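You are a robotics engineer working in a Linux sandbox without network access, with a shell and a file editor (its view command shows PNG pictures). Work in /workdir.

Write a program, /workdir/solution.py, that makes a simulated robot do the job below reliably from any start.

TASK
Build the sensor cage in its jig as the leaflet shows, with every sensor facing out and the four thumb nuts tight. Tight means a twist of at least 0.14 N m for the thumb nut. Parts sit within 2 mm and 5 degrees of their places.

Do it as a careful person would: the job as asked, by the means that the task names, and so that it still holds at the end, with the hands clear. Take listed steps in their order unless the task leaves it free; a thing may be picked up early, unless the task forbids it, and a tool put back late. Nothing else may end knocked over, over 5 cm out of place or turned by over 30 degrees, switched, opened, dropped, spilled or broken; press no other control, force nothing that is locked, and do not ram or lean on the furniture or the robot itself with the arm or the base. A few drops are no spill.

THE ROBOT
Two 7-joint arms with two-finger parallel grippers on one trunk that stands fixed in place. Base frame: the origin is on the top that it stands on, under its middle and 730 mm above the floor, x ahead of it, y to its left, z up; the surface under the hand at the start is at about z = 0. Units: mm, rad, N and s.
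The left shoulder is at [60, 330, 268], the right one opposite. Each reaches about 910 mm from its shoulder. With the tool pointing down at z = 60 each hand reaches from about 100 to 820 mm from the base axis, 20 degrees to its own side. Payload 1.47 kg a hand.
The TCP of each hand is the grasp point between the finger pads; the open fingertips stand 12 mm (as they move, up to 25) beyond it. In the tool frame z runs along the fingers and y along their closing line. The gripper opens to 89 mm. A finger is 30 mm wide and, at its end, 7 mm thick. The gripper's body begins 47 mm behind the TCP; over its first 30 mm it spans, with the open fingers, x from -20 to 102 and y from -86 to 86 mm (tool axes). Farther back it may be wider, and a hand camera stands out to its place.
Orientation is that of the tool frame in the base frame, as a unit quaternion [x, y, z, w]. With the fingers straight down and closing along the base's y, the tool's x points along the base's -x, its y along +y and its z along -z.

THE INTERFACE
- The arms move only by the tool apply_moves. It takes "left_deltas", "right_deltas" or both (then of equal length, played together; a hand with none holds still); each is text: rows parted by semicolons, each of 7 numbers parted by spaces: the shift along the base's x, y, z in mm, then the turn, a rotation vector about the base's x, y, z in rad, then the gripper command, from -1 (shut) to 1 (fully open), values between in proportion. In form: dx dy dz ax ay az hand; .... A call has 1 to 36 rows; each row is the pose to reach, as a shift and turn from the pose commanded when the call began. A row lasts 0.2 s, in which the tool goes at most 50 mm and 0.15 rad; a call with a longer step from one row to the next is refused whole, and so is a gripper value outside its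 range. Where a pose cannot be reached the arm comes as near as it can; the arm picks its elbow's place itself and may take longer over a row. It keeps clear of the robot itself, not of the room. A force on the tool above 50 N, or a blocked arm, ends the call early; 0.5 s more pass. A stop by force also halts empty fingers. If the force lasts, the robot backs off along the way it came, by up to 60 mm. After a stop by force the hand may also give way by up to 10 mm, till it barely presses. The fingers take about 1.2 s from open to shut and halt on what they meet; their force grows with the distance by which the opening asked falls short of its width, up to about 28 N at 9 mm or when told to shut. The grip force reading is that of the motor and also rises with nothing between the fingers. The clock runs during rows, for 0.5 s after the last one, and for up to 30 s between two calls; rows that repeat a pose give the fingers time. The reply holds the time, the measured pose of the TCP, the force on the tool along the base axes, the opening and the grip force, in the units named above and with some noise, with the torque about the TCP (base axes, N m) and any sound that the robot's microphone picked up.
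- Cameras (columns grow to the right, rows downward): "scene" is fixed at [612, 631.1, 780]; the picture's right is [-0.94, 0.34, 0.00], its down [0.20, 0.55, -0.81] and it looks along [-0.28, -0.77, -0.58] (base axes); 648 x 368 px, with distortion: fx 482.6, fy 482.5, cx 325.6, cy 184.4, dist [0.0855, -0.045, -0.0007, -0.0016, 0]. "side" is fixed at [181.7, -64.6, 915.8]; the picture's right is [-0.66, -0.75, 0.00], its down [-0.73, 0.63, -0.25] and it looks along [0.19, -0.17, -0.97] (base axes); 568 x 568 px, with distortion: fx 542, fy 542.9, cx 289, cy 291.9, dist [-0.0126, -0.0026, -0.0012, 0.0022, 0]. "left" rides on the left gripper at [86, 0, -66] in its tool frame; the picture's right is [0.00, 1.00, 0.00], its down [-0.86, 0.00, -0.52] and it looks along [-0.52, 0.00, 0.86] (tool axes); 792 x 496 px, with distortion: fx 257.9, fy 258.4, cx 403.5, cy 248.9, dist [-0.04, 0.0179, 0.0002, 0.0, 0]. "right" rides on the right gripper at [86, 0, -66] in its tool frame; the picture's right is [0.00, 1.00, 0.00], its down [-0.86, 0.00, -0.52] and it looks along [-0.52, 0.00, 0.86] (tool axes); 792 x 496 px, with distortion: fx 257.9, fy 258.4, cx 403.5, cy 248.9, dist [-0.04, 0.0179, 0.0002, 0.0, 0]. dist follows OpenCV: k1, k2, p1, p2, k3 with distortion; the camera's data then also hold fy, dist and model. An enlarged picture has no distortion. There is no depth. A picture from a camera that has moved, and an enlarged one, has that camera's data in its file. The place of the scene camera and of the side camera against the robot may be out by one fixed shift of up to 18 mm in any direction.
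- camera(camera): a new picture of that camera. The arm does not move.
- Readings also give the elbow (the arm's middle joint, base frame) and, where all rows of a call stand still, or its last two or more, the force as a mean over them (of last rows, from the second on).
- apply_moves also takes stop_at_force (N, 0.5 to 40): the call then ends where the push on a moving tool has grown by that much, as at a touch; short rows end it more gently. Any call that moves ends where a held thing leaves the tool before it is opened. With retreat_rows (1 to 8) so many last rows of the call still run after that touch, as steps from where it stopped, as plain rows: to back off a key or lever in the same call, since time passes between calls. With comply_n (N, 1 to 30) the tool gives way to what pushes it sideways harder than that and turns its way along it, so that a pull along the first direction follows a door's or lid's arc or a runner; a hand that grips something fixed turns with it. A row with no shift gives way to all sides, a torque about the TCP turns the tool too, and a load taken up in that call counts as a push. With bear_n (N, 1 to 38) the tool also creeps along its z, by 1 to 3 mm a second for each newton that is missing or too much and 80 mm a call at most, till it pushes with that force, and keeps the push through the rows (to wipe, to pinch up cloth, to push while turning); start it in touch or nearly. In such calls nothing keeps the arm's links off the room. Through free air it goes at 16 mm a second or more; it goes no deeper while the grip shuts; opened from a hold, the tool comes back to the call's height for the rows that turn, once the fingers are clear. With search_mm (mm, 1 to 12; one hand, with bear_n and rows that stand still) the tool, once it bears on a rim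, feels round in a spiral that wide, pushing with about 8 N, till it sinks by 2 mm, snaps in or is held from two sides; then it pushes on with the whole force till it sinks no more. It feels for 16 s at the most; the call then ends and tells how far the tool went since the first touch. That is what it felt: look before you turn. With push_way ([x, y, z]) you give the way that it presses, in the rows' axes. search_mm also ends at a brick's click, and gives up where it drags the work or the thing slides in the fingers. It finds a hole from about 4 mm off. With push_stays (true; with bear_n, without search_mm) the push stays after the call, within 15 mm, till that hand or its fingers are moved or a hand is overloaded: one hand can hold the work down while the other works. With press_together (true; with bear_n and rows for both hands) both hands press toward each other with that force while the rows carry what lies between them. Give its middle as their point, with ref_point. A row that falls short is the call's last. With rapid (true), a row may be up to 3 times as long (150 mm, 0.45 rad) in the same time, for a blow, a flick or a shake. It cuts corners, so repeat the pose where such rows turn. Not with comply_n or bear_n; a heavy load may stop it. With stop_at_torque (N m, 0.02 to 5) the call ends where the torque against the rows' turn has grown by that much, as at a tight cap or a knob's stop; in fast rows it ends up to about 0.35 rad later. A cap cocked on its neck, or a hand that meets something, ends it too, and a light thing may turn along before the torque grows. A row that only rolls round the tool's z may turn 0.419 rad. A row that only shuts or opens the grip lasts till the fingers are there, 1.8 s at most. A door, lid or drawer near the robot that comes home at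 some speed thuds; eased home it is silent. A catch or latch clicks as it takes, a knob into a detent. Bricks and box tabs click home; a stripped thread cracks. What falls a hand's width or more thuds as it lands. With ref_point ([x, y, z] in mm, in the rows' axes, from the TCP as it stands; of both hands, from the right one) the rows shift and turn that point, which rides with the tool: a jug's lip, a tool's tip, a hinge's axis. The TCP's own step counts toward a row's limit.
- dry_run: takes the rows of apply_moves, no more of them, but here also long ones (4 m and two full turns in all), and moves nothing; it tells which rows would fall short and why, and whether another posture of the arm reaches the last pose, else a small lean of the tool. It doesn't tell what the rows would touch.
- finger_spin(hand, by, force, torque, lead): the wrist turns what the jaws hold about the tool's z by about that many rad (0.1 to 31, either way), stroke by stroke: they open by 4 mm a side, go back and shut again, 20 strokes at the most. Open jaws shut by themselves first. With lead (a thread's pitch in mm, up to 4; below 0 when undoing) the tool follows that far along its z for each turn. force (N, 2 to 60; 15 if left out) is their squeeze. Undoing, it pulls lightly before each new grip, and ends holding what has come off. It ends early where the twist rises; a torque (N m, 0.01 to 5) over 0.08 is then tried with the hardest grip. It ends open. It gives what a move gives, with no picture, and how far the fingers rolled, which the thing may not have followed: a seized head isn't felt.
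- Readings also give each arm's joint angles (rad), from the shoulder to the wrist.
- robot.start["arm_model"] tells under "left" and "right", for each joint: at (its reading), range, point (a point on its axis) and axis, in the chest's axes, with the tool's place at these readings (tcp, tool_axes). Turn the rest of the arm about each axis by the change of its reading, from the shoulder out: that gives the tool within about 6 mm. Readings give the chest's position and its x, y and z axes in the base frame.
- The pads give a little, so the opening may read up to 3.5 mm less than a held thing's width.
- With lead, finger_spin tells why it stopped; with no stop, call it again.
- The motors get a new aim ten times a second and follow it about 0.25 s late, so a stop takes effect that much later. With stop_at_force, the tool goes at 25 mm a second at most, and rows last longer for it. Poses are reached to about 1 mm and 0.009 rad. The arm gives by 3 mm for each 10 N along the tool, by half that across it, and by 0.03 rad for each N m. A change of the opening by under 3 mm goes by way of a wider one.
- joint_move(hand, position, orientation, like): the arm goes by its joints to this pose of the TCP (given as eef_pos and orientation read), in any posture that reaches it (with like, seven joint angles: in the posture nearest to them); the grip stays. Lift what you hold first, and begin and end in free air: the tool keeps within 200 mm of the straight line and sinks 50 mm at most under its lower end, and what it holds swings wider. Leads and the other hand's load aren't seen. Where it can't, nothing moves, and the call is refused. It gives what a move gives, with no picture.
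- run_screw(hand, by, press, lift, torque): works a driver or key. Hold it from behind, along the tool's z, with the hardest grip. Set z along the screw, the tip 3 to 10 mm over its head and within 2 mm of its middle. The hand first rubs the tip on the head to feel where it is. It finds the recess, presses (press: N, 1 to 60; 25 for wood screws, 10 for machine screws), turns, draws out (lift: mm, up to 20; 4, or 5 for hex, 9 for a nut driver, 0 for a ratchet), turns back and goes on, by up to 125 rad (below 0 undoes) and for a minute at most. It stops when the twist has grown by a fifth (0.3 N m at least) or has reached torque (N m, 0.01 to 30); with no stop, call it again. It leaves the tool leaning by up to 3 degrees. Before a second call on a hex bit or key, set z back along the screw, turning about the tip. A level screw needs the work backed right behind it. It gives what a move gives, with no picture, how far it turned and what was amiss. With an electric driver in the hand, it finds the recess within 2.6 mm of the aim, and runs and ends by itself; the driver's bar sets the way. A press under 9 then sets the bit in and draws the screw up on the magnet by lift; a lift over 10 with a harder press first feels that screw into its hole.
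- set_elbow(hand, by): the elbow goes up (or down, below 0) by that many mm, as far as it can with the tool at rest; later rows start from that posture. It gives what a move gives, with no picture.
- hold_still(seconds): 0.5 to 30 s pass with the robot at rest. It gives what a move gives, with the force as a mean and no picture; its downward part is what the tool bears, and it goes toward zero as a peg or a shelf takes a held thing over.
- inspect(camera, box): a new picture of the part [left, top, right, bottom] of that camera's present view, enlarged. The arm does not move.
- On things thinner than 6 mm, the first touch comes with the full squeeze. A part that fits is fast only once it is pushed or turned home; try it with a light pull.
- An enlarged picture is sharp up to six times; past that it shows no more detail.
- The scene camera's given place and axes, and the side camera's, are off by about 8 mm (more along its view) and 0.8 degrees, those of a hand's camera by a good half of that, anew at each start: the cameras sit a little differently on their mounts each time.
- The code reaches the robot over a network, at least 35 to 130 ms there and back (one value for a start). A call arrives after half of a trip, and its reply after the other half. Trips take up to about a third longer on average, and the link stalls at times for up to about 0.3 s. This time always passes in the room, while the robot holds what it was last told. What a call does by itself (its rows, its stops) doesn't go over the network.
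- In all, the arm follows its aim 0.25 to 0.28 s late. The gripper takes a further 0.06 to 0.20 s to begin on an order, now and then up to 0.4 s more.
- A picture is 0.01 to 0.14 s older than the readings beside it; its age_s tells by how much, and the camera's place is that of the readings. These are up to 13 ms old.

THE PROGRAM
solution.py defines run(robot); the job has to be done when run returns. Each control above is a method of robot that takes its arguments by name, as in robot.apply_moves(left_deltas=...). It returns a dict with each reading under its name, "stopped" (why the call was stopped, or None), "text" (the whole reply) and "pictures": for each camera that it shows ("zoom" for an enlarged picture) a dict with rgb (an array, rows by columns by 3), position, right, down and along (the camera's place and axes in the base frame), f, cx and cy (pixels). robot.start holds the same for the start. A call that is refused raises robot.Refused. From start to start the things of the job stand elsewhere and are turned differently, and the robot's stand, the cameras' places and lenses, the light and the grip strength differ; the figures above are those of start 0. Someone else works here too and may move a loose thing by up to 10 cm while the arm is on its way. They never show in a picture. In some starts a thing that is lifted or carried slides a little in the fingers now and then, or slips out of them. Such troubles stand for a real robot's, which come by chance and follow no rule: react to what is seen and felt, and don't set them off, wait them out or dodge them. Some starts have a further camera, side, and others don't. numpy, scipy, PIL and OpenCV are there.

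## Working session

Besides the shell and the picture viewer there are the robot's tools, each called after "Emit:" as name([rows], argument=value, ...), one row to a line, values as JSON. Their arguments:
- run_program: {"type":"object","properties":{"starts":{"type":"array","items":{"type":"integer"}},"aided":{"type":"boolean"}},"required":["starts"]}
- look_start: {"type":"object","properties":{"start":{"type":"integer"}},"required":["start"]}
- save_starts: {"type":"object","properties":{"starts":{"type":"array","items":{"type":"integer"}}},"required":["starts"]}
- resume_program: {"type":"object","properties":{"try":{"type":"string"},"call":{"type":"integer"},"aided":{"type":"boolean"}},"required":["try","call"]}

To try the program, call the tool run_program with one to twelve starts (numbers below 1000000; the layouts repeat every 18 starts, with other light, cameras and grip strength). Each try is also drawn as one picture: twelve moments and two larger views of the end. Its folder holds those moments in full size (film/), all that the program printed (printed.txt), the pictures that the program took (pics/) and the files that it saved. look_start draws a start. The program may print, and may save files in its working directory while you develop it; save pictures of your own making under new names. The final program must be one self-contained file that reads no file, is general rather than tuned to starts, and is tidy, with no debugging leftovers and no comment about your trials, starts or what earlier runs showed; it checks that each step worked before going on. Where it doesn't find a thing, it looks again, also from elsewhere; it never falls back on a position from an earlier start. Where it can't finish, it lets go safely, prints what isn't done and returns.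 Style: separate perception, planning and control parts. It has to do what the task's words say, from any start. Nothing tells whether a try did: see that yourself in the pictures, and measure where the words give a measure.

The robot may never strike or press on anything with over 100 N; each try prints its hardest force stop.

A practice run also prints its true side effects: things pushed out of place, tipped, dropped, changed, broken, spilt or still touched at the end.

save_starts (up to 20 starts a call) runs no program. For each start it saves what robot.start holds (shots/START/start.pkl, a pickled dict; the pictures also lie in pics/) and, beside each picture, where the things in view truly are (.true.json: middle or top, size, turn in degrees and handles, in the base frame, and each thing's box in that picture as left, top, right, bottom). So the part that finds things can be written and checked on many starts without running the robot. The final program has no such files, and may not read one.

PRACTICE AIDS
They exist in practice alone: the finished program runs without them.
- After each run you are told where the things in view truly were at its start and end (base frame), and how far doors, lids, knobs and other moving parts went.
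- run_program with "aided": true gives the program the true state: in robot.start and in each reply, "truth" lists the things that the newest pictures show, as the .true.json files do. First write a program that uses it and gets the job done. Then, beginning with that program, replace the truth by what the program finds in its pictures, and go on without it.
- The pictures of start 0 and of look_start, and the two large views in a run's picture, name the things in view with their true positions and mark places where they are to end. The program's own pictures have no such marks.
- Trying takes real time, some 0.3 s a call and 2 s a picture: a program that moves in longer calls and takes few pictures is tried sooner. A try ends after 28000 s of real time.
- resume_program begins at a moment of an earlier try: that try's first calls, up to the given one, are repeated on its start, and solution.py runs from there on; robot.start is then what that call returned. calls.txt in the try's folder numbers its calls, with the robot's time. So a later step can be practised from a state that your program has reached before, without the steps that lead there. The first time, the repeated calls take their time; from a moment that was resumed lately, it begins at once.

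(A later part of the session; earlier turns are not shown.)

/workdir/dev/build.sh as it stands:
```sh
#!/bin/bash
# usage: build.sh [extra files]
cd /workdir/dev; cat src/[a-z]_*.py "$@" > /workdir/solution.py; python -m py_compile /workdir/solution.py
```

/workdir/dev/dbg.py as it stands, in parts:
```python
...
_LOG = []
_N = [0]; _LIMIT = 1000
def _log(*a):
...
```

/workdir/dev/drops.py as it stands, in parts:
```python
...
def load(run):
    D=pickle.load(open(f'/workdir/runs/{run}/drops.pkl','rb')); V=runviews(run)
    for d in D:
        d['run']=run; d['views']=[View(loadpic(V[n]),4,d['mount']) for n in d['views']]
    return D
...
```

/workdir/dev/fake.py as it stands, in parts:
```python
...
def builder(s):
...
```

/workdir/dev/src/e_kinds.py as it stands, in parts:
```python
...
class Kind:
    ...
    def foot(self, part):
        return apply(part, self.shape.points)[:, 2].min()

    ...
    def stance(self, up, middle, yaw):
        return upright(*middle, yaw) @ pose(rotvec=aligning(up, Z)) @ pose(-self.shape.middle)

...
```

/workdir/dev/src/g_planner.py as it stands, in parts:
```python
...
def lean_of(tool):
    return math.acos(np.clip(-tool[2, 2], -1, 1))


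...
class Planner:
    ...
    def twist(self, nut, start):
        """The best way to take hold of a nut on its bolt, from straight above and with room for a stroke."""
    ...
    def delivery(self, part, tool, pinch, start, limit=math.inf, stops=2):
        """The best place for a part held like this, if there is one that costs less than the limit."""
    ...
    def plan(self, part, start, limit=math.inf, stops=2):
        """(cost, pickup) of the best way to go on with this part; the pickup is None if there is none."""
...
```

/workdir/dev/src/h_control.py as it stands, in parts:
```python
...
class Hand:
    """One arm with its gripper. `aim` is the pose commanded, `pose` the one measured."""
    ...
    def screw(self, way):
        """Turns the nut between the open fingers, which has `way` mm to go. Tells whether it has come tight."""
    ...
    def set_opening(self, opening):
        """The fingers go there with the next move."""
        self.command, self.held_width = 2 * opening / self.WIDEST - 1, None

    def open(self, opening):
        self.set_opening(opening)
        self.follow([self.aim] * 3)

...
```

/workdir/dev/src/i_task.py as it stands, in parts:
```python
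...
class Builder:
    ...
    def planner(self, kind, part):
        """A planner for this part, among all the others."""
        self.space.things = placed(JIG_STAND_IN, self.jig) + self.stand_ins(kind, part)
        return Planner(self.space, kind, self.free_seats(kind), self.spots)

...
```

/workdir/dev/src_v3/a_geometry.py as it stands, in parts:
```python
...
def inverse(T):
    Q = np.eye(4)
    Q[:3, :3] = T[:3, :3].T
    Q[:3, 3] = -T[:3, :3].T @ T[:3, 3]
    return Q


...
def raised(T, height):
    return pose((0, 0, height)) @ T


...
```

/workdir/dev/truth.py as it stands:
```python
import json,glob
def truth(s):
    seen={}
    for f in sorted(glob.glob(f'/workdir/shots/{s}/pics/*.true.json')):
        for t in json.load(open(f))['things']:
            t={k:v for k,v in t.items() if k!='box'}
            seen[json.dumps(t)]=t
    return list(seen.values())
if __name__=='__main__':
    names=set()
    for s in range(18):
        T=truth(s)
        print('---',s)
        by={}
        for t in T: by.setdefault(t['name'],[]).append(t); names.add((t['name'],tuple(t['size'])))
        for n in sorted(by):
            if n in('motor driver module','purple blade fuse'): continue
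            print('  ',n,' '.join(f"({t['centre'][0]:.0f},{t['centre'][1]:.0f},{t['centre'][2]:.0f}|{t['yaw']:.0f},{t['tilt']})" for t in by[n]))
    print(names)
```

```bash
cd /workdir/dev; sed -i 's/_LIMIT = 1000/_LIMIT = 2000/' dbg.py; ./build.sh && python -m pyflakes ../solution.py 2>&1 | head; cat lib.py | head -30; export OMP_NUM_THREADS=1; (timeout 500 python fake.py 4 8 13 > /tmp/f1.txt 2>&1 &) ; timeout 500 python fake.py 10 12 0; sleep 5; cat /tmp/f1.txt
```

```text
python3.13: No module named pyflakes
import glob, json, sys, time, pickle
_src=''.join(open(f).read() for f in sorted(glob.glob('/workdir/dev/src/[a-z]_*.py')))
exec(compile(_src,'src','exec'))
sys.path.insert(0,'/workdir/dev')
from truth import truth
from vis import loadpic, sheet
np.set_printoptions(precision=2,suppress=True,linewidth=170)
JIGS={s:(336,-150) for s in range(18)}
JIGS.update({0:(336,-250),8:(336,-350),10:(336,-350),11:(286,-300),12:(286,-300),13:(236,-350),17:(336,-250)})
def overlay(view,shape,T,reach=1,scenery=(),scale=1,gain=1):
    im=cv2.resize(np.clip(view.rgb[:,:,::-1]*float(gain),0,255).astype(np.uint8),None,fx=scale,fy=scale,interpolation=cv2.INTER_CUBIC)
    m=EdgeMatch(view,shape,T,view.camera,reach,scenery)
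    uv=view.project(apply(T,m.points)); e=np.abs(m.misfit(T,view.camera))
    for a,w,k in zip(uv,m.weights,e):
        cv2.circle(im,tuple(np.round((a+.5)*scale-.5).astype(int)),1,(0,255,0) if w>.1 and k<.3 else (0,0,255),-1)
    return im
def runviews(run):
    """log number -> picture path"""
    R=f'/workdir/runs/{run}/'
    ns=[int(l.split()[0]) for l in open(R+'log.txt') if len(l.split())>1 and l.split()[1] in('inspect','camera')]
    fs=sorted((f for f in glob.glob(R+'pics/*.png') if not f.split('/')[-1].startswith('000')),key=lambda f:int(f.split('/')[-1].split('_')[0]))
    if len(ns)!=len(fs): print('mismatch',len(ns),len(fs))
    return dict(zip(ns[::-1],fs[::-1]))
10 | 1.1 1.3 2.5 2.3 | 1.7 2.5 5.0 7.6 | 5.4L | 2.2 2.7 7.6LL 8.0 35s
12 | 1.3 1.6 3.6L 3.8L | 4.7 5.3L 6.5 9.7L | 7.0LL | 2.2 3.1 4.3L 7.1LL 50s
0 | 1.4 1.4 1.8 2.4 | 1.0 1.7 4.1 6.5 | 6.1L | 2.2 1.9 2.8 6.8 31s
4 | 1.5 1.4 1.6 1.9h | 1.1 1.8 3.2 6.5 | 4.6L | 4.2 4.3 2.7 8.5LL 28s
8 | 1.3 1.5 2.6 2.3 | 3.0 2.5 3.7 5.0 | 4.6L | 1.8 9.9L 4.6L 2.1 43s
13 | 3.3L 3.4L 4.9L 4.7L | 2.2 3.8L 7.3L 10.8LL | 4.6Lhh | 2.5 9.0LLhh 3.2 5.4L 49s
```

```bash
cd /workdir/dev; cat x5.py; cat x4.py; ls ../runs; ls ../runs/019* | head -40
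```

```text
def _x(robot):
    """drop parts on purpose and photograph where they land"""
    b = Builder(robot); b.get_ready(); b.find_jig()
    rng = np.random.default_rng(int(abs(b.hand.pose[0, 3] * 1000 + b.eye.mount[0, 3] * 1e6)))
    post, panel, lid, nut = b.kinds
    data = []
    for kind in (nut, nut, nut, lid, panel, panel, post, post):
        try:
            part, views = b.find(kind)
            planner = b.planner(kind, part)
            pickup = planner.easiest(straightened(part, kind.middle(np.eye(4))), b.hand.angles)
            hold = b.pick(kind, part, views, pickup)
            if rng.random() < 0.4:
                to = b.hand.aim.copy(); to[:2, 3] += (b.space.hub[:2] - to[:2, 3]) * rng.uniform(0.15, 0.7)
                b.hand.move(to)
            b.hand.open(pickup.pinch.opening)
        except Trouble:
            b.hand.open(30)
        b.load = NO_LOAD
        at = b.hand.pose[:3, 3].copy()
        b.hand.set_opening(4); b.hand.move(raised(b.hand.aim, 20))
        try: views = b.look_round(b.space.vantage(at), 240)
        except Trouble: continue
        r = robot.camera(camera='right'); r2 = robot.camera(camera='scene')
        truth = {json.dumps(t.get('middle', t.get('centre'))): t for t in r.get('truth', []) + r2.get('truth', [])}
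        data.append(dict(kind=kind.name, at=at, views=[v.n for v in views], truth=list(truth.values()), jig=b.jig, mount=b.eye.mount,
                         loose={k.name: list(v) for k, v in b.loose.items()}))
        _pickle.dump(data, open('drops.pkl', 'wb'))
import json
_run = _x

def _x(robot):
    b = Builder(robot); b.get_ready(); h = b.hand
    home = h.pose.copy(), h.angles.copy()
    for p in ((192, -306, 130), (192, -394, 130)):
        for side in np.radians([0, 60, 120, 180, 240, 300]):
            T = tool_at(p, side)
            r = robot._r.dry_run(**h.rows([T]))
            _log('DRY', p, round(math.degrees(side)), r['text'][:600].replace('\n', ' | '))
            try:
                r = robot.joint_move(hand='right', position=list(T[:3, 3]), orientation=list(Rotation.from_matrix(T[:3, :3]).as_quat()))
                _log('   elbow', r['right_elbow'])
                robot.camera(camera='scene')
                h.note(r); h.swing(*home)
            except (robot.Refused, Trouble): pass
_run = _x
002_start4
003_start4
004_start4
005_start4
006_start4
007_start11
008_start0
008_start1
008_start10
008_start2
008_start22
008_start23
008_start24
008_start25
008_start26
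008_start27
008_start29
008_start3
009_start13
010_start13
010_start4
011_start4
012_start13
013_start100
013_start101
013_start102
013_start103
013_start104
013_start105
013_start106
013_start107
013_start108
013_start109
013_start110
013_start111
014_start106
015_start13
016_start12
016_start13
016_start4
017_start112
017_start113
017_start114
017_start115
017_start116
017_start117
018_start120
018_start121
019_start126
019_start129
019_start130
019_start131
019_start134
019_start135
019_start136
019_start137
019_start138
019_start139
019_start141
019_start143
020_start13
../runs/019_start126:
cal.pkl
calls.txt
data.pkl
film
film.png
fit001.jpg
fit002.jpg
fit003.jpg
fit004.jpg
fit005.jpg
fit006.jpg
fit007.jpg
fit008.jpg
fit009.jpg
fit010.jpg
fit011.jpg
fit012.jpg
fit013.jpg
fit014.jpg
fit015.jpg
fit016.jpg
fit017.jpg
fit018.jpg
fit019.jpg
fit020.jpg
fit021.jpg
fit022.jpg
fit023.jpg
fit024.jpg
fit025.jpg
fit026.jpg
fit027.jpg
fit028.jpg
fit029.jpg
fit030.jpg
fit031.jpg
fit032.jpg
fit033.jpg
fit034.jpg
```

```bash
cd /workdir/dev; cat src/c_perception.py
```

```text
# ======================================================================================
# Perception: pictures, and fitting shapes to the edges in them
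# ======================================================================================

class View:
    """A picture from the hand camera. `mount` corrects the camera pose that came with it."""

    def __init__(self, picture, opening, mount):
        self.rgb = np.ascontiguousarray(picture['rgb'])
        self.size = np.array(self.rgb.shape[1::-1])
        self.focal = np.array([picture['f'], picture.get('fy', picture['f'])])
        self.centre = np.array([picture['cx'], picture['cy']])
        self.distortion = picture.get('dist')
        u, _, vt = np.linalg.svd(np.column_stack([picture[k] for k in ('right', 'down', 'along')]))
        self.given = pose(picture['position'])
        self.given[:3, :3] = u @ vt
        self.tool = self.given @ inverse(CAMERA_ON_TOOL)
        self.fingers = placed(finger_solids(opening), self.tool)
        self.mount = mount
        self.tones = cv2.GaussianBlur(np.sqrt(self.rgb.astype(np.float32) + 8), (0, 0), 0.7)

    @property
    def camera(self):
        return self.given @ self.mount

    def pixels(self, points):
        """Where points given in the camera's frame appear."""
        xy = points[..., :2] / np.maximum(points[..., 2:], 1e-3)
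        if self.distortion is not None:
            k1, k2, p1, p2, k3 = self.distortion
            x, y = xy[..., 0], xy[..., 1]
            r2 = np.minimum(x * x + y * y, 5.0)
            gain = 1 + r2 * (k1 + r2 * (k2 + r2 * k3))
            xy = np.stack([x * gain + 2 * p1 * x * y + p2 * (r2 + 2 * x * x),
                           y * gain + p1 * (r2 + 2 * y * y) + 2 * p2 * x * y], -1)
        return xy * self.focal.astype(xy.dtype) + self.centre.astype(xy.dtype)

    def project(self, points):
        return self.pixels(apply(inverse(self.camera), points))

    def open_to_view(self):
        """Mask of the pixels that the hand itself does not cover."""
        mask = np.ones(self.rgb.shape[:2], np.uint8)
        for solid in self.fingers + placed(palm_solids()[:1], self.tool):
            corners = self.project(solid.edges[:, 0])
            cv2.fillConvexPoly(mask, cv2.convexHull(np.clip(corners, -9e3, 9e3).astype(np.int32)), 0)
        return cv2.erode(mask, np.ones((15, 15), np.uint8))


class Eye:
    """The camera on a hand."""

    def __init__(self, robot, hand):
        self.robot, self.hand, self.mount = robot, hand, np.eye(4)
        self.lens = View(robot.start['pictures'][hand.name], hand.opening, self.mount)

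    def wide(self):
        picture = self.robot.camera(camera=self.hand.name)['pictures'][self.hand.name]
        return View(picture, self.hand.opening, self.mount)

    def close(self, points):
        """An enlarged picture that takes in these points."""
        pixels = self.lens.pixels(apply(inverse(self.hand.pose @ CAMERA_ON_TOOL @ self.mount), points))
        size = self.lens.size
        low, high = np.clip(pixels.min(0), 0, size), np.clip(pixels.max(0), 0, size)
        half = size * np.clip(((high - low) / size).max(), 1 / 5, 1) / 2
        middle = np.clip((low + high) / 2, half, size - half)
        frame = [int(v) for v in (*(middle - half), *(middle + half))]
        picture = self.robot.inspect(camera=self.hand.name, box=frame)['pictures']['zoom']
        return View(picture, self.hand.opening, self.mount)


def sample(image, pixels, border=cv2.BORDER_REPLICATE):
    pixels = pixels.astype(np.float32)
    return cv2.remap(image, pixels[..., 0], pixels[..., 1], cv2.INTER_LINEAR, borderMode=border)


class EdgeMatch:
    """For each outline point of a shape, the best edge in a view within `reach` mm."""

    def __init__(self, view, shape, at, camera, reach, scenery):
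        seen, across, sign = shape.outline(at, camera[:3, 3], [*view.fingers, *scenery])
        in_camera = inverse(camera) @ at
        points = apply(in_camera, shape.points[seen])
        pixels = view.pixels(points)
        inside = (points[:, 2] > 10) & (pixels > 4).all(1) & (pixels < view.size - 5).all(1)
        seen, across, sign, pixels = seen[inside], across[inside], sign[inside], pixels[inside]
        self.view, self.points = view, shape.points[seen]

        def shift(way):
            return (view.pixels(apply(in_camera, self.points + 0.1 * way)) - pixels) * 10

        along = unit(shift(shape.tangents[seen]))
        normals = np.c_[-along[:, 1], along[:, 0]]
        per_mm = (shift(across) * normals).sum(1)
        self.normals, self.per_mm = normals * np.sign(per_mm)[:, None], np.abs(per_mm) + 1e-6
        self.found, self.weights = pixels, np.zeros(len(seen))
        if len(seen):
            self._scan(along, sign, np.maximum(reach * self.per_mm, 2.0)[:, None])

    def _scan(self, along, sign, span):
        count = int(min(span.max(), 90)) + 2
        steps = np.arange(-count, count + 1)
        lines = self.found[:, None] + steps[:, None] * self.normals[:, None]
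        profile = sum(sample(self.view.tones, lines + k * along[:, None]) for k in (-2, 0, 2)) / 3
        slope = (profile[:, 2:] - profile[:, :-2]) / 2
        slope = np.where(sign[:, None] != 0, sign[:, None] * slope.mean(2), np.sqrt((slope ** 2).mean(2)))
        steps, middle = steps[2:-2], slope[:, 1:-1]
        peaks = (middle >= slope[:, :-2]) & (middle > slope[:, 2:]) & (np.abs(steps) <= span)
        merit = np.where(peaks, middle, 0) * np.exp(-0.7 * (steps / span) ** 2)
        row, best = np.arange(len(merit)), merit.argmax(1)
        a, b, c = (slope[row, best + k] for k in range(3))
        offsets = steps[best] + np.clip(0.5 * (a - c) / np.minimum(a - 2 * b + c, -1e-6), -0.5, 0.5)
        self.found = self.found + offsets[:, None] * self.normals
        self.weights = np.where(merit[row, best] > 0, np.clip((b - 0.06) / 0.25, 0, 1), 0)

    def misfit(self, at, camera):
        """Distances in mm between the outline and the edges found."""
        pixels = self.view.pixels(apply(inverse(camera) @ at, self.points))
        return ((pixels - self.found) * self.normals).sum(1) / self.per_mm


def adjust(views, shape, poses, spread, reaches, scenery=()):
    """Finds the values for which the shape lies on its edges.

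    poses(values, view) gives the poses of the shape and of the camera. The values start at
    zero, and `spread` tells how far each is expected to be off. Gives them, and the share
    of the outline that lies on an edge in the end.
    """
    spread = np.asarray(spread, float)
    values, free = np.zeros(len(spread)), np.flatnonzero(spread)
    support = 0.0
    for reach in reaches:
        matches = [EdgeMatch(view, shape, *poses(values, view), reach, scenery) for view in views]

        def misfit(trial):
            return np.concatenate([match.misfit(*poses(trial, match.view)) for match in matches])

        strength = np.concatenate([match.weights for match in matches])
        if len(strength) < 12:
            return values, 0.0
        errors = misfit(values)
        jacobian = np.column_stack([misfit(values + 1e-3 * np.diag(spread)[k]) - errors for k in free]) * 1e3
        scale, step = max(reach / 3, 0.1), np.zeros(len(free))
        for _ in range(8):
            weights = strength / (1 + ((errors + jacobian @ step) / scale) ** 2) ** 2 / (0.3 + 2 * scale) ** 2
            step = -np.linalg.solve(jacobian.T @ (jacobian * weights[:, None]) + np.eye(len(free)),
                                    jacobian.T @ (weights * errors) + values[free] / spread[free])
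        values[free] += step * spread[free]
        tolerance = np.maximum(0.3, 0.8 / np.concatenate([match.per_mm for match in matches]))
        support = float(np.mean((strength > 0.1) & (np.abs(errors + jacobian @ step) < tolerance)))
    return values, support


def fit(views, shape, guess, spread, reaches, scenery=(), frame=None):
    """(support, pose) of a part near `guess`; the support is the share of its outline that bears it out.

    `spread` is for shifts along and turns about the axes of `frame`, or else the part's own.
    """
    frame = guess @ pose(shape.middle) if frame is None else frame

    def moved(values):
        return frame @ pose(values[:3], values[3:]) @ inverse(frame) @ guess

    values, support = adjust(views, shape, lambda values, view: (moved(values), view.camera),
                             spread, reaches, scenery)
    return support, moved(values)


def scan(views, shape, guess, slack, scenery=(), frame=None):
    """(score, pose) of the outline that meets the most contrast, within `slack` of the guess.

    Poses are tried at random, at first all over and then ever closer round the best ones.
    """
    frame = guess @ pose(shape.middle) if frame is None else frame
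    in_frame = inverse(frame) @ guess
    points = apply(in_frame, shape.points)
    lever = np.r_[np.ones(3), np.sqrt((np.cross(np.eye(3)[:, None], points) ** 2).sum(2).mean(1))]
    outlines = []
    for view in views:
        seen, across, sign = shape.outline(guess, view.camera[:3, 3], [*view.fingers, *scenery])
        pixels = view.project(apply(frame, points[seen]))
        inside = np.flatnonzero(((pixels > 0) & (pixels < view.size)).all(1))
        chosen = inside[::len(inside) * len(views) // 300 + 1]
        if len(chosen):
            ways = np.stack([across[chosen], shape.tangents[seen[chosen]]]) @ in_frame[:3, :3].T
            outlines.append((view, inverse(view.camera) @ frame, points[seen[chosen]], ways, sign[chosen]))

    def evidence(trials, step):
        total, count = np.zeros(len(trials)), 20
        turned = Rotation.from_rotvec(trials[:, 3:]).as_matrix()
        for view, in_camera, outline, ways, sign in outlines:
            probes = (outline + np.multiply.outer((-step, step), ways)).reshape(-1, 3).astype(np.float32)
            local = probes @ (in_camera[:3, :3] @ turned).astype(np.float32).transpose(0, 2, 1)
            local += apply(in_camera, trials[:, None, :3])
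            before, after = np.split(sample(view.tones, view.pixels(local)), 2, axis=1)
            over, along = np.split(after - before, 2, axis=1)
            third = np.full(3, 1 / 3, np.float32)
            over = np.where(sign != 0, sign * (over @ third), np.abs(over) @ third)
            total += (np.clip(over, -1, 1) - np.clip(np.abs(along) @ third, 0, 1)).sum(1)
            count += len(outline)
        return total / count

    random, slack = np.random.default_rng(0), np.asarray(slack, float)
    trials = random.uniform(-1, 1, (int(min(3000, 60 + 2 * np.prod(1 + slack * lever / 1.6))), 6)) * slack
    for step, keep in ((1.6, 40), (1.4, 30), (1.2, 20), (1.0, 12), (0.8, 8), (0.7, 6)):
        best = trials[np.argsort(-evidence(trials, step))[:keep]]
        near = np.repeat(best, 8, 0) + random.normal(size=(8 * len(best), 6)) * np.minimum(slack / 2, (step - 0.4) / lever)
        trials = np.vstack([best, near])
    scores = evidence(trials, step)
    values = trials[scores.argmax()]
    return float(scores.max()), frame @ pose(values[:3], values[3:]) @ in_frame


def calibrate(views, jig, mount, reaches, sightings=()):
    """Refines the pose of the jig and the camera's mount together.

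    Sightings, the jig as each view alone shows it, first bring both roughly into line.
    """
    spread = np.array([6, 6, 0.03] + [5] * 3 + [0.01] * 3)

    def split(values):
        return jig @ upright(values[0], values[1], 0, values[2]), mount @ pose(values[3:6], values[6:])

    def poses(values, view):
        new_jig, new_mount = split(values)
        return new_jig, view.given @ new_mount

    def disagreement(values):
        sockets = np.c_[rectangle(BOLT_AT, BOLT_AT), np.full(4, SOCKET_FLOOR + 2.5)]
        errors = [values / spread]
        for view, sighting in zip(views, sightings):
            at, camera = poses(values, view)
            errors += list(view.pixels(apply(inverse(camera) @ at, sockets)) - view.project(apply(sighting, sockets)))
        return np.concatenate(errors)

    if sightings:
        jig, mount = split(least_squares(disagreement, np.zeros(9), x_scale=spread, loss='soft_l1').x)
    values, support = adjust(views, JIG, poses, spread, reaches)
    return *split(values), support
```

```bash
cd /workdir/dev; grep -n "finger_spin" ../runs/019_start139/calls.txt | cut -c1-200 | head; grep -n "finge " ../runs/019_start139/log.txt | cut -c1-420 | head -12; W=220 ./lg 019_start139 $(grep -m1 "finge " ../runs/019_start139/log.txt | awk '{print $1-8}') $(grep -m1 "finge " ../runs/019_start139/log.txt | awk '{print $1+3}')
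```

```text
324:324 731.1 s finger_spin
325:325 790.7 s finger_spin
326:326 823.6 s finger_spin
392:392 1039.9 s finger_spin
393:393 1099.9 s finger_spin
394:394 1125.5 s finger_spin
509:509 1578.9 s finger_spin
510:510 1638.6 s finger_spin
511:511 1681.2 s finger_spin
583:583 1889.2 s finger_spin
436:324 731s finge tighten {'by': 31, 'force': 15, 'torque': 0.22, 'lead': 0.8} [ 280.4 -393.3  117.1] F [ 0.04  0.21 -0.13] T [-0.02 -0.04  0.  ] w 30.8 0.0 el -97   fingers rolled: 18.5 | strokes: 7
437:325 791s finge tighten {'by': 31, 'force': 15, 'torque': 0.22, 'lead': 0.8} [ 281.3 -393.8  114.7] F [-0.31  0.01  0.22] T [0.03 0.   0.  ] w 30.5 0.1 el -150   fingers rolled: 15.533 | strokes: 6
438:326 824s finge tighten {'by': 31, 'force': 15, 'torque': 0.22, 'lead': 0.8} [ 280.4 -393.1  114.1] F [-0.02 -0.16  0.09] T [-0.01  0.04 -0.03] w 29.1 0.0 el -267  the twist at the wrist rose to the torque asked for fingers rolled: 3.194 | strokes: 4 | stopped: the twist at the wrist rose to the torque asked for
537:392 1040s finge tighten {'by': 31, 'force': 15, 'torque': 0.22, 'lead': 0.8} [ 279.7 -305.5  117.8] F [ 0.    0.03 -0.05] T [-0.01  0.01  0.01] w 30.8 0.0 el -180   fingers rolled: 19.897 | strokes: 7
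538:393 1100s finge tighten {'by': 31, 'force': 15, 'torque': 0.22, 'lead': 0.8} [ 279.8 -305.8  116.2] F [ 0.11 -0.1  -0.03] T [-0.04  0.    0.  ] w 30.8 0.1 el -188   fingers rolled: 15.708 | strokes: 6
539:394 1126s finge tighten {'by': 31, 'force': 15, 'torque': 0.22, 'lead': 0.8} [ 279.8 -305.7  115.6] F [ 0.1  -0.05 -0.01] T [-0.01  0.    0.  ] w 30.5 0.0 el -247  the twist at the wrist rose to the torque asked for fingers rolled: 2.269 | strokes: 3 | stopped: the twist at the wrist rose to the torque asked for
714:509 1579s finge tighten {'by': 31, 'force': 15, 'torque': 0.22, 'lead': 0.8} [ 191.8 -393.5  117.8] F [-0.06  0.03 -0.06] T [0.04 0.01 0.02] w 29.1 0.1 el -378   fingers rolled: 17.104 | strokes: 7
715:510 1639s finge tighten {'by': 31, 'force': 15, 'torque': 0.22, 'lead': 0.8} [ 193.1 -393.1  115.7] F [-0.13 -0.39  0.  ] T [-0.01  0.03  0.01] w 29.1 0.1 el -379   fingers rolled: 15.708 | strokes: 6
716:511 1681s finge tighten {'by': 31, 'force': 15, 'torque': 0.22, 'lead': 0.8} [ 191.7 -393.5  115.1] F [0.04 0.04 0.01] T [0.02 0.   0.03] w 30.3 0.0 el -521  the twist at the wrist rose to the torque asked for fingers rolled: 4.503 | strokes: 5 | stopped: the twist at the wrist rose to the torque asked for
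821:583 1889s finge tighten {'by': 31, 'force': 15, 'torque': 0.22, 'lead': 0.8} [ 192.9 -305.8  118.8] F [ 0.6 -0.4 -0.6] T [0.01 0.02 0.01] w 19.8 28.1 el -390  the arm has no room for the strokes fingers rolled: 2.67 | strokes: 8 | stopped: the arm has no room for the strokes
822:584 1936s finge tighten {'by': 31, 'force': 15, 'torque': 0.22, 'lead': 0.8} [ 192.8 -306.   118. ] F [0.7 0.  0. ] T [ 0.02 -0.04 -0.01] w 19.8 28.3 el -406  the arm has no room for the strokes fingers rolled: 1.187 | strokes: 7 | stopped: the arm has no room for the strokes
823:585 1974s finge tighten {'by': 31, 'force': 15, 'torque': 0.22, 'lead': 0.8} [ 192.8 -305.4  116.4] F [0.6 0.5 0. ] T [-0.02 -0.02  0.  ] w 19.2 27.6 el -411  the arm has no room for the strokes fingers rolled: 0.908 | strokes: 6 | stopped: the arm has no room for the strokes
317 654s joint examine>travel [280.5 -394. 189.7] F [0.4 1. -0.3] T [0.01 -0.02 0.02] w 29.2 0.1 el -212 [-0.56 -0.91 0.26 2.84 0.21 1.21 2.6] 
 LOCATE 50 thumb nut [316, 318] [280.42 -394.18 98.78] yaw 127.0 z [-0.01 0.03 1.] moved [0.01 0.02 4.28] [-1.47 -0.63 -8.64] sup 0.95
319 663s joint tighten>approach>travel [280.3 -394. 189.3] F [0.5 0.4 0.] T [0.01 0.01 -0.02] w 29.2 0.0 el -289 [-0.23 -0.89 -0.05 2.84 -0.04 1.18 0.92] 
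320 664s apply tighten>approach sf8 [280.3 -394.2 169.5] F [-0.2 0.4 -0.1] T [0.03 0.02 -0.03] w 29.2 0.1 el -291 
 FIT [321] moved [0.17 -0.1 -0.02] [-0.35 -0.2 -0.] sup 0.97
 FIT 51 [316, 318, 321] moved [0.12 0.08 -0.24] [-0.63 -0.33 0.] sup 0.96
322 666s apply tighten>approach [280.3 -393.6 159.1] F [0.1 0.3 -0.3] T [0. 0.01 0.01] w 29.2 0.0 el -288 
323 669s apply tighten>approach sf6 [280.4 -394.2 120.1] F [0.4 -0.6 0.2] T [-0.01 0.01 0.] w 29.2 0.0 el -295 
324 731s finge tighten {'by': 31, 'force': 15, 'torque': 0.22, 'lead': 0.8} [280.4 -393.3 117.1] F [0.04 0.21 -0.13] T [-0.02 -0.04 0.] w 30.8 0.0 el -97 fingers rolled: 18.5 | strokes: 7
325 791s finge tighten {'by': 31, 'force': 15, 'torque': 0.22, 'lead': 0.8} [281.3 -393.8 114.7] F [-0.31 0.01 0.22] T [0.03 0. 0.] w 30.5 0.1 el -150 fingers rolled: 15.533 | strokes: 6
326 824s finge tighten {'by': 31, 'force': 15, 'torque': 0.22, 'lead': 0.8} [280.4 -393.1 114.1] F [-0.02 -0.16 0.09] T [-0.01 0.04 -0.03] w 29.1 0.0 el -267 the twist at the wrist rose to the torque asked for fingers ro
327 825s apply tighten>release [280.4 -393.1 114.1] F [-0.07 -0.29 -0.07] T [-0.02 -0.02 0.01] w 29.1 0.1 el -267 
```

```bash
cd /workdir/dev; cat > x7.py <<'EOF'
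def _x(robot):
    class S: pass
    st = dict(robot.start)
    print([k for k in st if not k.startswith(('left', 'right'))])
    if 'arm_model' not in st:
        st['arm_model'] = _pickle.load(open('/workdir/shots/13/start.pkl', 'rb'))['arm_model']
    robot.start = st
    h = Hand(robot, 'right'); h.set_opening(29)
    print('tight', h.screw(4.6))
    print(*[l[:330] for l in _LOG[:6] + _LOG[-6:]], sep='\n')
_run = _x
EOF
./build.sh dbg.py x7.py
```

```text
(no output)
```

Emit:
resume_program(try="019_start139", call=323)

```text
start 139: the program ran to its end; ended at 952 s after 49 calls; force stops 0; side effects: none; picture: runs/021_start139/film.png
truly, at the start (base frame, mm): corner post middle [220.0, -168.0, 46.0], turned -71.0 degrees; sensor panel middle [333.0, -472.0, 41.0], turned -96.0 degrees; corner post middle [235.0, -214.0, 46.0], turned -71.0 degrees; sensor panel middle [368.0, -476.0, 41.0], turned -96.0 degrees; corner post middle [269.0, -152.0, 46.0], turned -71.0 degrees; sensor panel middle [404.0, -480.0, 41.0], turned -96.0 degrees; corner post middle [284.0, -197.0, 46.0], turned -71.0 degrees; sensor panel middle [440.0, -483.0, 41.0], turned -96.0 degrees; slip ring panel middle [6.0, -526.0, 17.0], turned -130.0 degrees; thumb nut middle [366.0, -350.0, 6.0], turned -20.0 degrees; thumb nut middle [31.0, -238.0, 6.0], turned -100.0 degrees; thumb nut middle [427.0, -223.0, 6.0], turned 168.0 degrees; thumb nut middle [362.0, -188.0, 6.0], turned -126.0 degrees; tape measure middle [416.0, -635.0, 33.0], turned -170.0 degrees; panel rack middle [390.0, -478.0, 10.0], turned -96.0 degrees; motor driver module middle [307.0, -12.0, 21.0], turned 0.0 degrees
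truly, at the end (base frame, mm): corner post middle [280.0, -394.0, 48.0], turned -90.0 degrees; sensor panel middle [190.0, -349.0, 50.0], turned -90.0 degrees; corner post middle [281.0, -306.0, 48.0], turned -90.0 degrees; sensor panel middle [236.0, -396.0, 50.0], turned 0.0 degrees; corner post middle [193.0, -306.0, 48.0], turned -90.0 degrees; sensor panel middle [237.0, -304.0, 50.0], turned 180.0 degrees; corner post middle [192.0, -394.0, 48.0], turned -90.0 degrees; sensor panel middle [283.0, -350.0, 50.0], turned 90.0 degrees; slip ring panel middle [236.0, -350.0, 103.0], turned 0.0 degrees; thumb nut middle [366.0, -350.0, 6.0], turned -20.0 degrees; thumb nut middle [31.0, -238.0, 6.0], turned -100.0 degrees; thumb nut middle [280.0, -394.0, 94.0], turned 111.0 degrees; thumb nut middle [362.0, -188.0, 6.0], turned -126.0 degrees; cage base middle [236.0, -350.0, 52.0], turned -90.0 degrees; panel rack middle [383.0, -477.0, 10.0], turned -94.0 degrees; peg board middle [207.0, -198.0, 12.0], turned -72.0 degrees
['stopped', 'text', 'time', 'chest position', 'chest axes', 'pictures', 'arm_model']
tight True
1 679s finge  {'by': 1.6, 'force': 15, 'torque': 0.22, 'lead': 0.8} [ 279.8 -394.2  120.4] F [ 0.1   0.28 -0.05] T [ 0.03  0.   -0.03] w 29.5 0.1 el -216   fingers rolled: 1.606 | strokes: 2
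2 683s apply   [ 280.7 -394.4  120.6] F [ 0.  -0.4 -0.8] T [-0.02  0.04 -0.01] w 29.5 0.1 el -283   
3 690s finge  {'by': 1.6, 'force': 15, 'torque': 0.22, 'lead': 0.8} [ 280.1 -394.1  120.3] F [ 0.31 -0.1   0.04] T [ 0.03  0.   -0.02] w 29.5 0.1 el -209   fingers rolled: 1.606 | strokes: 2
4 694s apply   [ 280.2 -393.8  120.2] F [-0.2 -0.5 -0.7] T [-0.02  0.03 -0.01] w 29.5 0.1 el -277   
5 702s finge  {'by': 1.6, 'force': 15, 'torque': 0.22, 'lead': 0.8} [ 280.4 -394.   119.8] F [ 0.07 -0.01  0.18] T [0.01 0.03 0.01] w 29.5 0.0 el -209   fingers rolled: 1.606 | strokes: 2
6 705s apply   [ 280.4 -394.   120.5] F [-0.3 -0.3 -0.3] T [-0.02  0.02 -0.03] w 29.5 0.1 el -273   
44 918s apply   [ 280.9 -394.6  115.8] F [ 0.2  0.  -0.6] T [-0.01 -0.02  0.  ] w 29.5 0.0 el -269   
45 925s finge  {'by': 1.6, 'force': 15, 'torque': 0.22, 'lead': 0.8} [ 280.1 -394.4  115.4] F [-0.16 -0.03  0.24] T [-0.01 -0.04  0.01] w 29.5 0.0 el -202   fingers rolled: 1.606 | strokes: 2
46 929s apply   [ 280.  -393.8  116.2] F [-0.7 -0.7 -0.6] T [-0.02 -0.05  0.  ] w 29.5 0.1 el -273   
47 937s finge  {'by': 1.6, 'force': 15, 'torque': 0.22, 'lead': 0.8} [ 280.4 -394.1  116.3] F [ 0.09 -0.31  0.19] T [ 0.01 -0.02 -0.04] w 30.4 0.0 el -203   fingers rolled: 1.606 | strokes: 2
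48 940s apply   [ 279.9 -394.4  115.9] F [ 0.7 -1.1 -0.8] T [-0.04  0.02 -0.01] w 28.9 0.1 el -271   
49 952s finge  {'by': 1.6, 'force': 15, 'torque': 0.22, 'lead': 0.8} [ 279.8 -394.4  115.2] F [-0.14 -0.01 -0.18] T [ 0.02 -0.01  0.01] w 28.9 0.0 el -266  the twist at the wrist rose to the torque asked for fingers rolled: 0.017 | strokes: 2 | stopped: the twist at the wrist rose to the torque asked for
real 520 s; cpu 2 troubles 0
```

```bash
cd /workdir/dev; cat > t19.py <<'EOF'
from fake import *
s=int(sys.argv[1])
b=builder(s); post,panel,lid,nut=b.kinds
for n,seat in enumerate(post.seats(b.jig)): b.fitted[post][n]=seat
b.loose[post]=[]; b.loose[panel]=[]
b.spots=[(0,tuple(b.jig[:3,3]+(140,-20,0))),(0.5,tuple(b.jig[:3,3]+(20,150,0)))]
seats=panel.seats(b.jig)
rng=np.random.default_rng(s)
for free in range(4):
  for up in (Y,-Y):
    b.fitted[panel]={n:seat for n,seat in enumerate(seats) if n!=free}
    part=panel.stance(up,b.jig[:3,3]+(135,60,0),rng.uniform(0,6.28)); part=raised(part,-panel.foot(part))
    out=[]; t0=time.time()
    for _ in range(4):
        P=b.planner(panel,part); c,p=P.plan(part,b.hand.angles)
        if p is None: out.append('FAIL'); break
        d=P.delivery(p.part,p.tool,p.pinch,p.angles)
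        out.append(f'{c:.1f} w{p.pinch.width} lean {lean_of(p.tool):.2f}->{lean_of(d.let_go@inverse(p.part)@p.tool):.2f} seat {d.seat} off {d.let_go[2,3]-d.part[2,3]:.0f}')
        if d.seat is not None: break
        part=d.part
    print(s,free,up[1],out,f'{time.time()-t0:.0f}s',flush=True)
b.fitted[panel]=dict(enumerate(seats)); b.loose[lid]=[]; b.fitted[lid][0]=lid.seats(b.jig)[0]
b.loose[nut]=[]
ns=nut.seats(b.jig)
for n,seat in enumerate(ns):
    b.fitted[nut]={k:v for k,v in enumerate(ns) if k!=n}
    p=b.planner(nut,seat).twist(raised(seat,4.6),b.hand.angles); print(seat[:2,3],round(p.cost,1),p.angles)
EOF
export OMP_NUM_THREADS=1; (timeout 550 python t19.py 13 > /tmp/f1.txt 2>&1 &) ; timeout 550 python t19.py 4; sleep 20; cat /tmp/f1.txt
```

```text
4 0 1.0 ['17.3 w78.6 lean 0.55->1.02 seat 0 off 37'] 39s
4 0 -1.0 ['19.1 w78.6 lean 0.80->0.77 seat 0 off 41'] 45s
4 1 1.0 ['34.8 w78.6 lean 1.05->0.52 seat 1 off 33'] 46s
4 1 -1.0 ['17.5 w78.6 lean 0.80->0.77 seat 1 off 41'] 40s
4 2 1.0 ['20.9 w78.6 lean 0.80->0.77 seat 2 off 33'] 46s
4 2 -1.0 ['18.8 w78.6 lean 0.30->1.27 seat 2 off 49'] 44s
4 3 1.0 ['31.8 w78.6 lean 0.00->0.00 seat None off 0', '17.9 w78.6 lean 0.80->0.77 seat 3 off 33'] 75s
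4 3 -1.0 ['23.3 w78.6 lean 0.30->1.27 seat 3 off 49'] 44s
[ 380. -106.] 0.5 [ 0.5  -0.22  0.11  2.39  0.03  0.97  0.2 ]
[ 292. -106.] 0.9 [ 0.22 -0.53  0.51  2.59  0.29  1.05  0.13]
[ 292. -194.] 0.9 [ 0.12 -0.74  0.38  2.74  0.28  1.13 -0.11]
[ 380. -194.] 0.5 [ 0.15 -0.38  0.23  2.52  0.1   1.   -0.08]
13 0 1.0 ['16.6 w78.6 lean 0.00->1.57 seat 0 off 45'] 38s
13 0 -1.0 ['19.7 w78.6 lean 0.30->1.27 seat 0 off 49'] 45s
13 1 1.0 ['54.5 w78.6 lean 0.00->0.00 seat None off 0', '53.9 w78.6 lean 0.00->0.00 seat None off -0', '53.9 w78.6 lean 0.00->0.00 seat None off -0', '53.9 w78.6 lean 0.00->0.00 seat None off -0'] 189s
13 1 -1.0 ['31.1 w78.6 lean 0.55->1.02 seat 1 off 49'] 43s
13 2 1.0 ['19.7 w78.6 lean 0.80->0.77 seat 2 off 33'] 43s
```

```bash
cd /workdir/dev; sleep 100; cat /tmp/f1.txt | tail -9; rm -rf src_v4; cp -r src src_v4; ./build.sh dbg.py
```

```text
13 0 1.0 ['16.6 w78.6 lean 0.00->1.57 seat 0 off 45'] 38s
13 0 -1.0 ['19.7 w78.6 lean 0.30->1.27 seat 0 off 49'] 45s
13 1 1.0 ['54.5 w78.6 lean 0.00->0.00 seat None off 0', '53.9 w78.6 lean 0.00->0.00 seat None off -0', '53.9 w78.6 lean 0.00->0.00 seat None off -0', '53.9 w78.6 lean 0.00->0.00 seat None off -0'] 189s
13 1 -1.0 ['31.1 w78.6 lean 0.55->1.02 seat 1 off 49'] 43s
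13 2 1.0 ['19.7 w78.6 lean 0.80->0.77 seat 2 off 33'] 43s
13 2 -1.0 ['18.0 w78.6 lean 0.80->0.77 seat 2 off 41'] 42s
13 3 1.0 ['20.4 w78.6 lean 0.80->0.77 seat 3 off 33'] 42s
```

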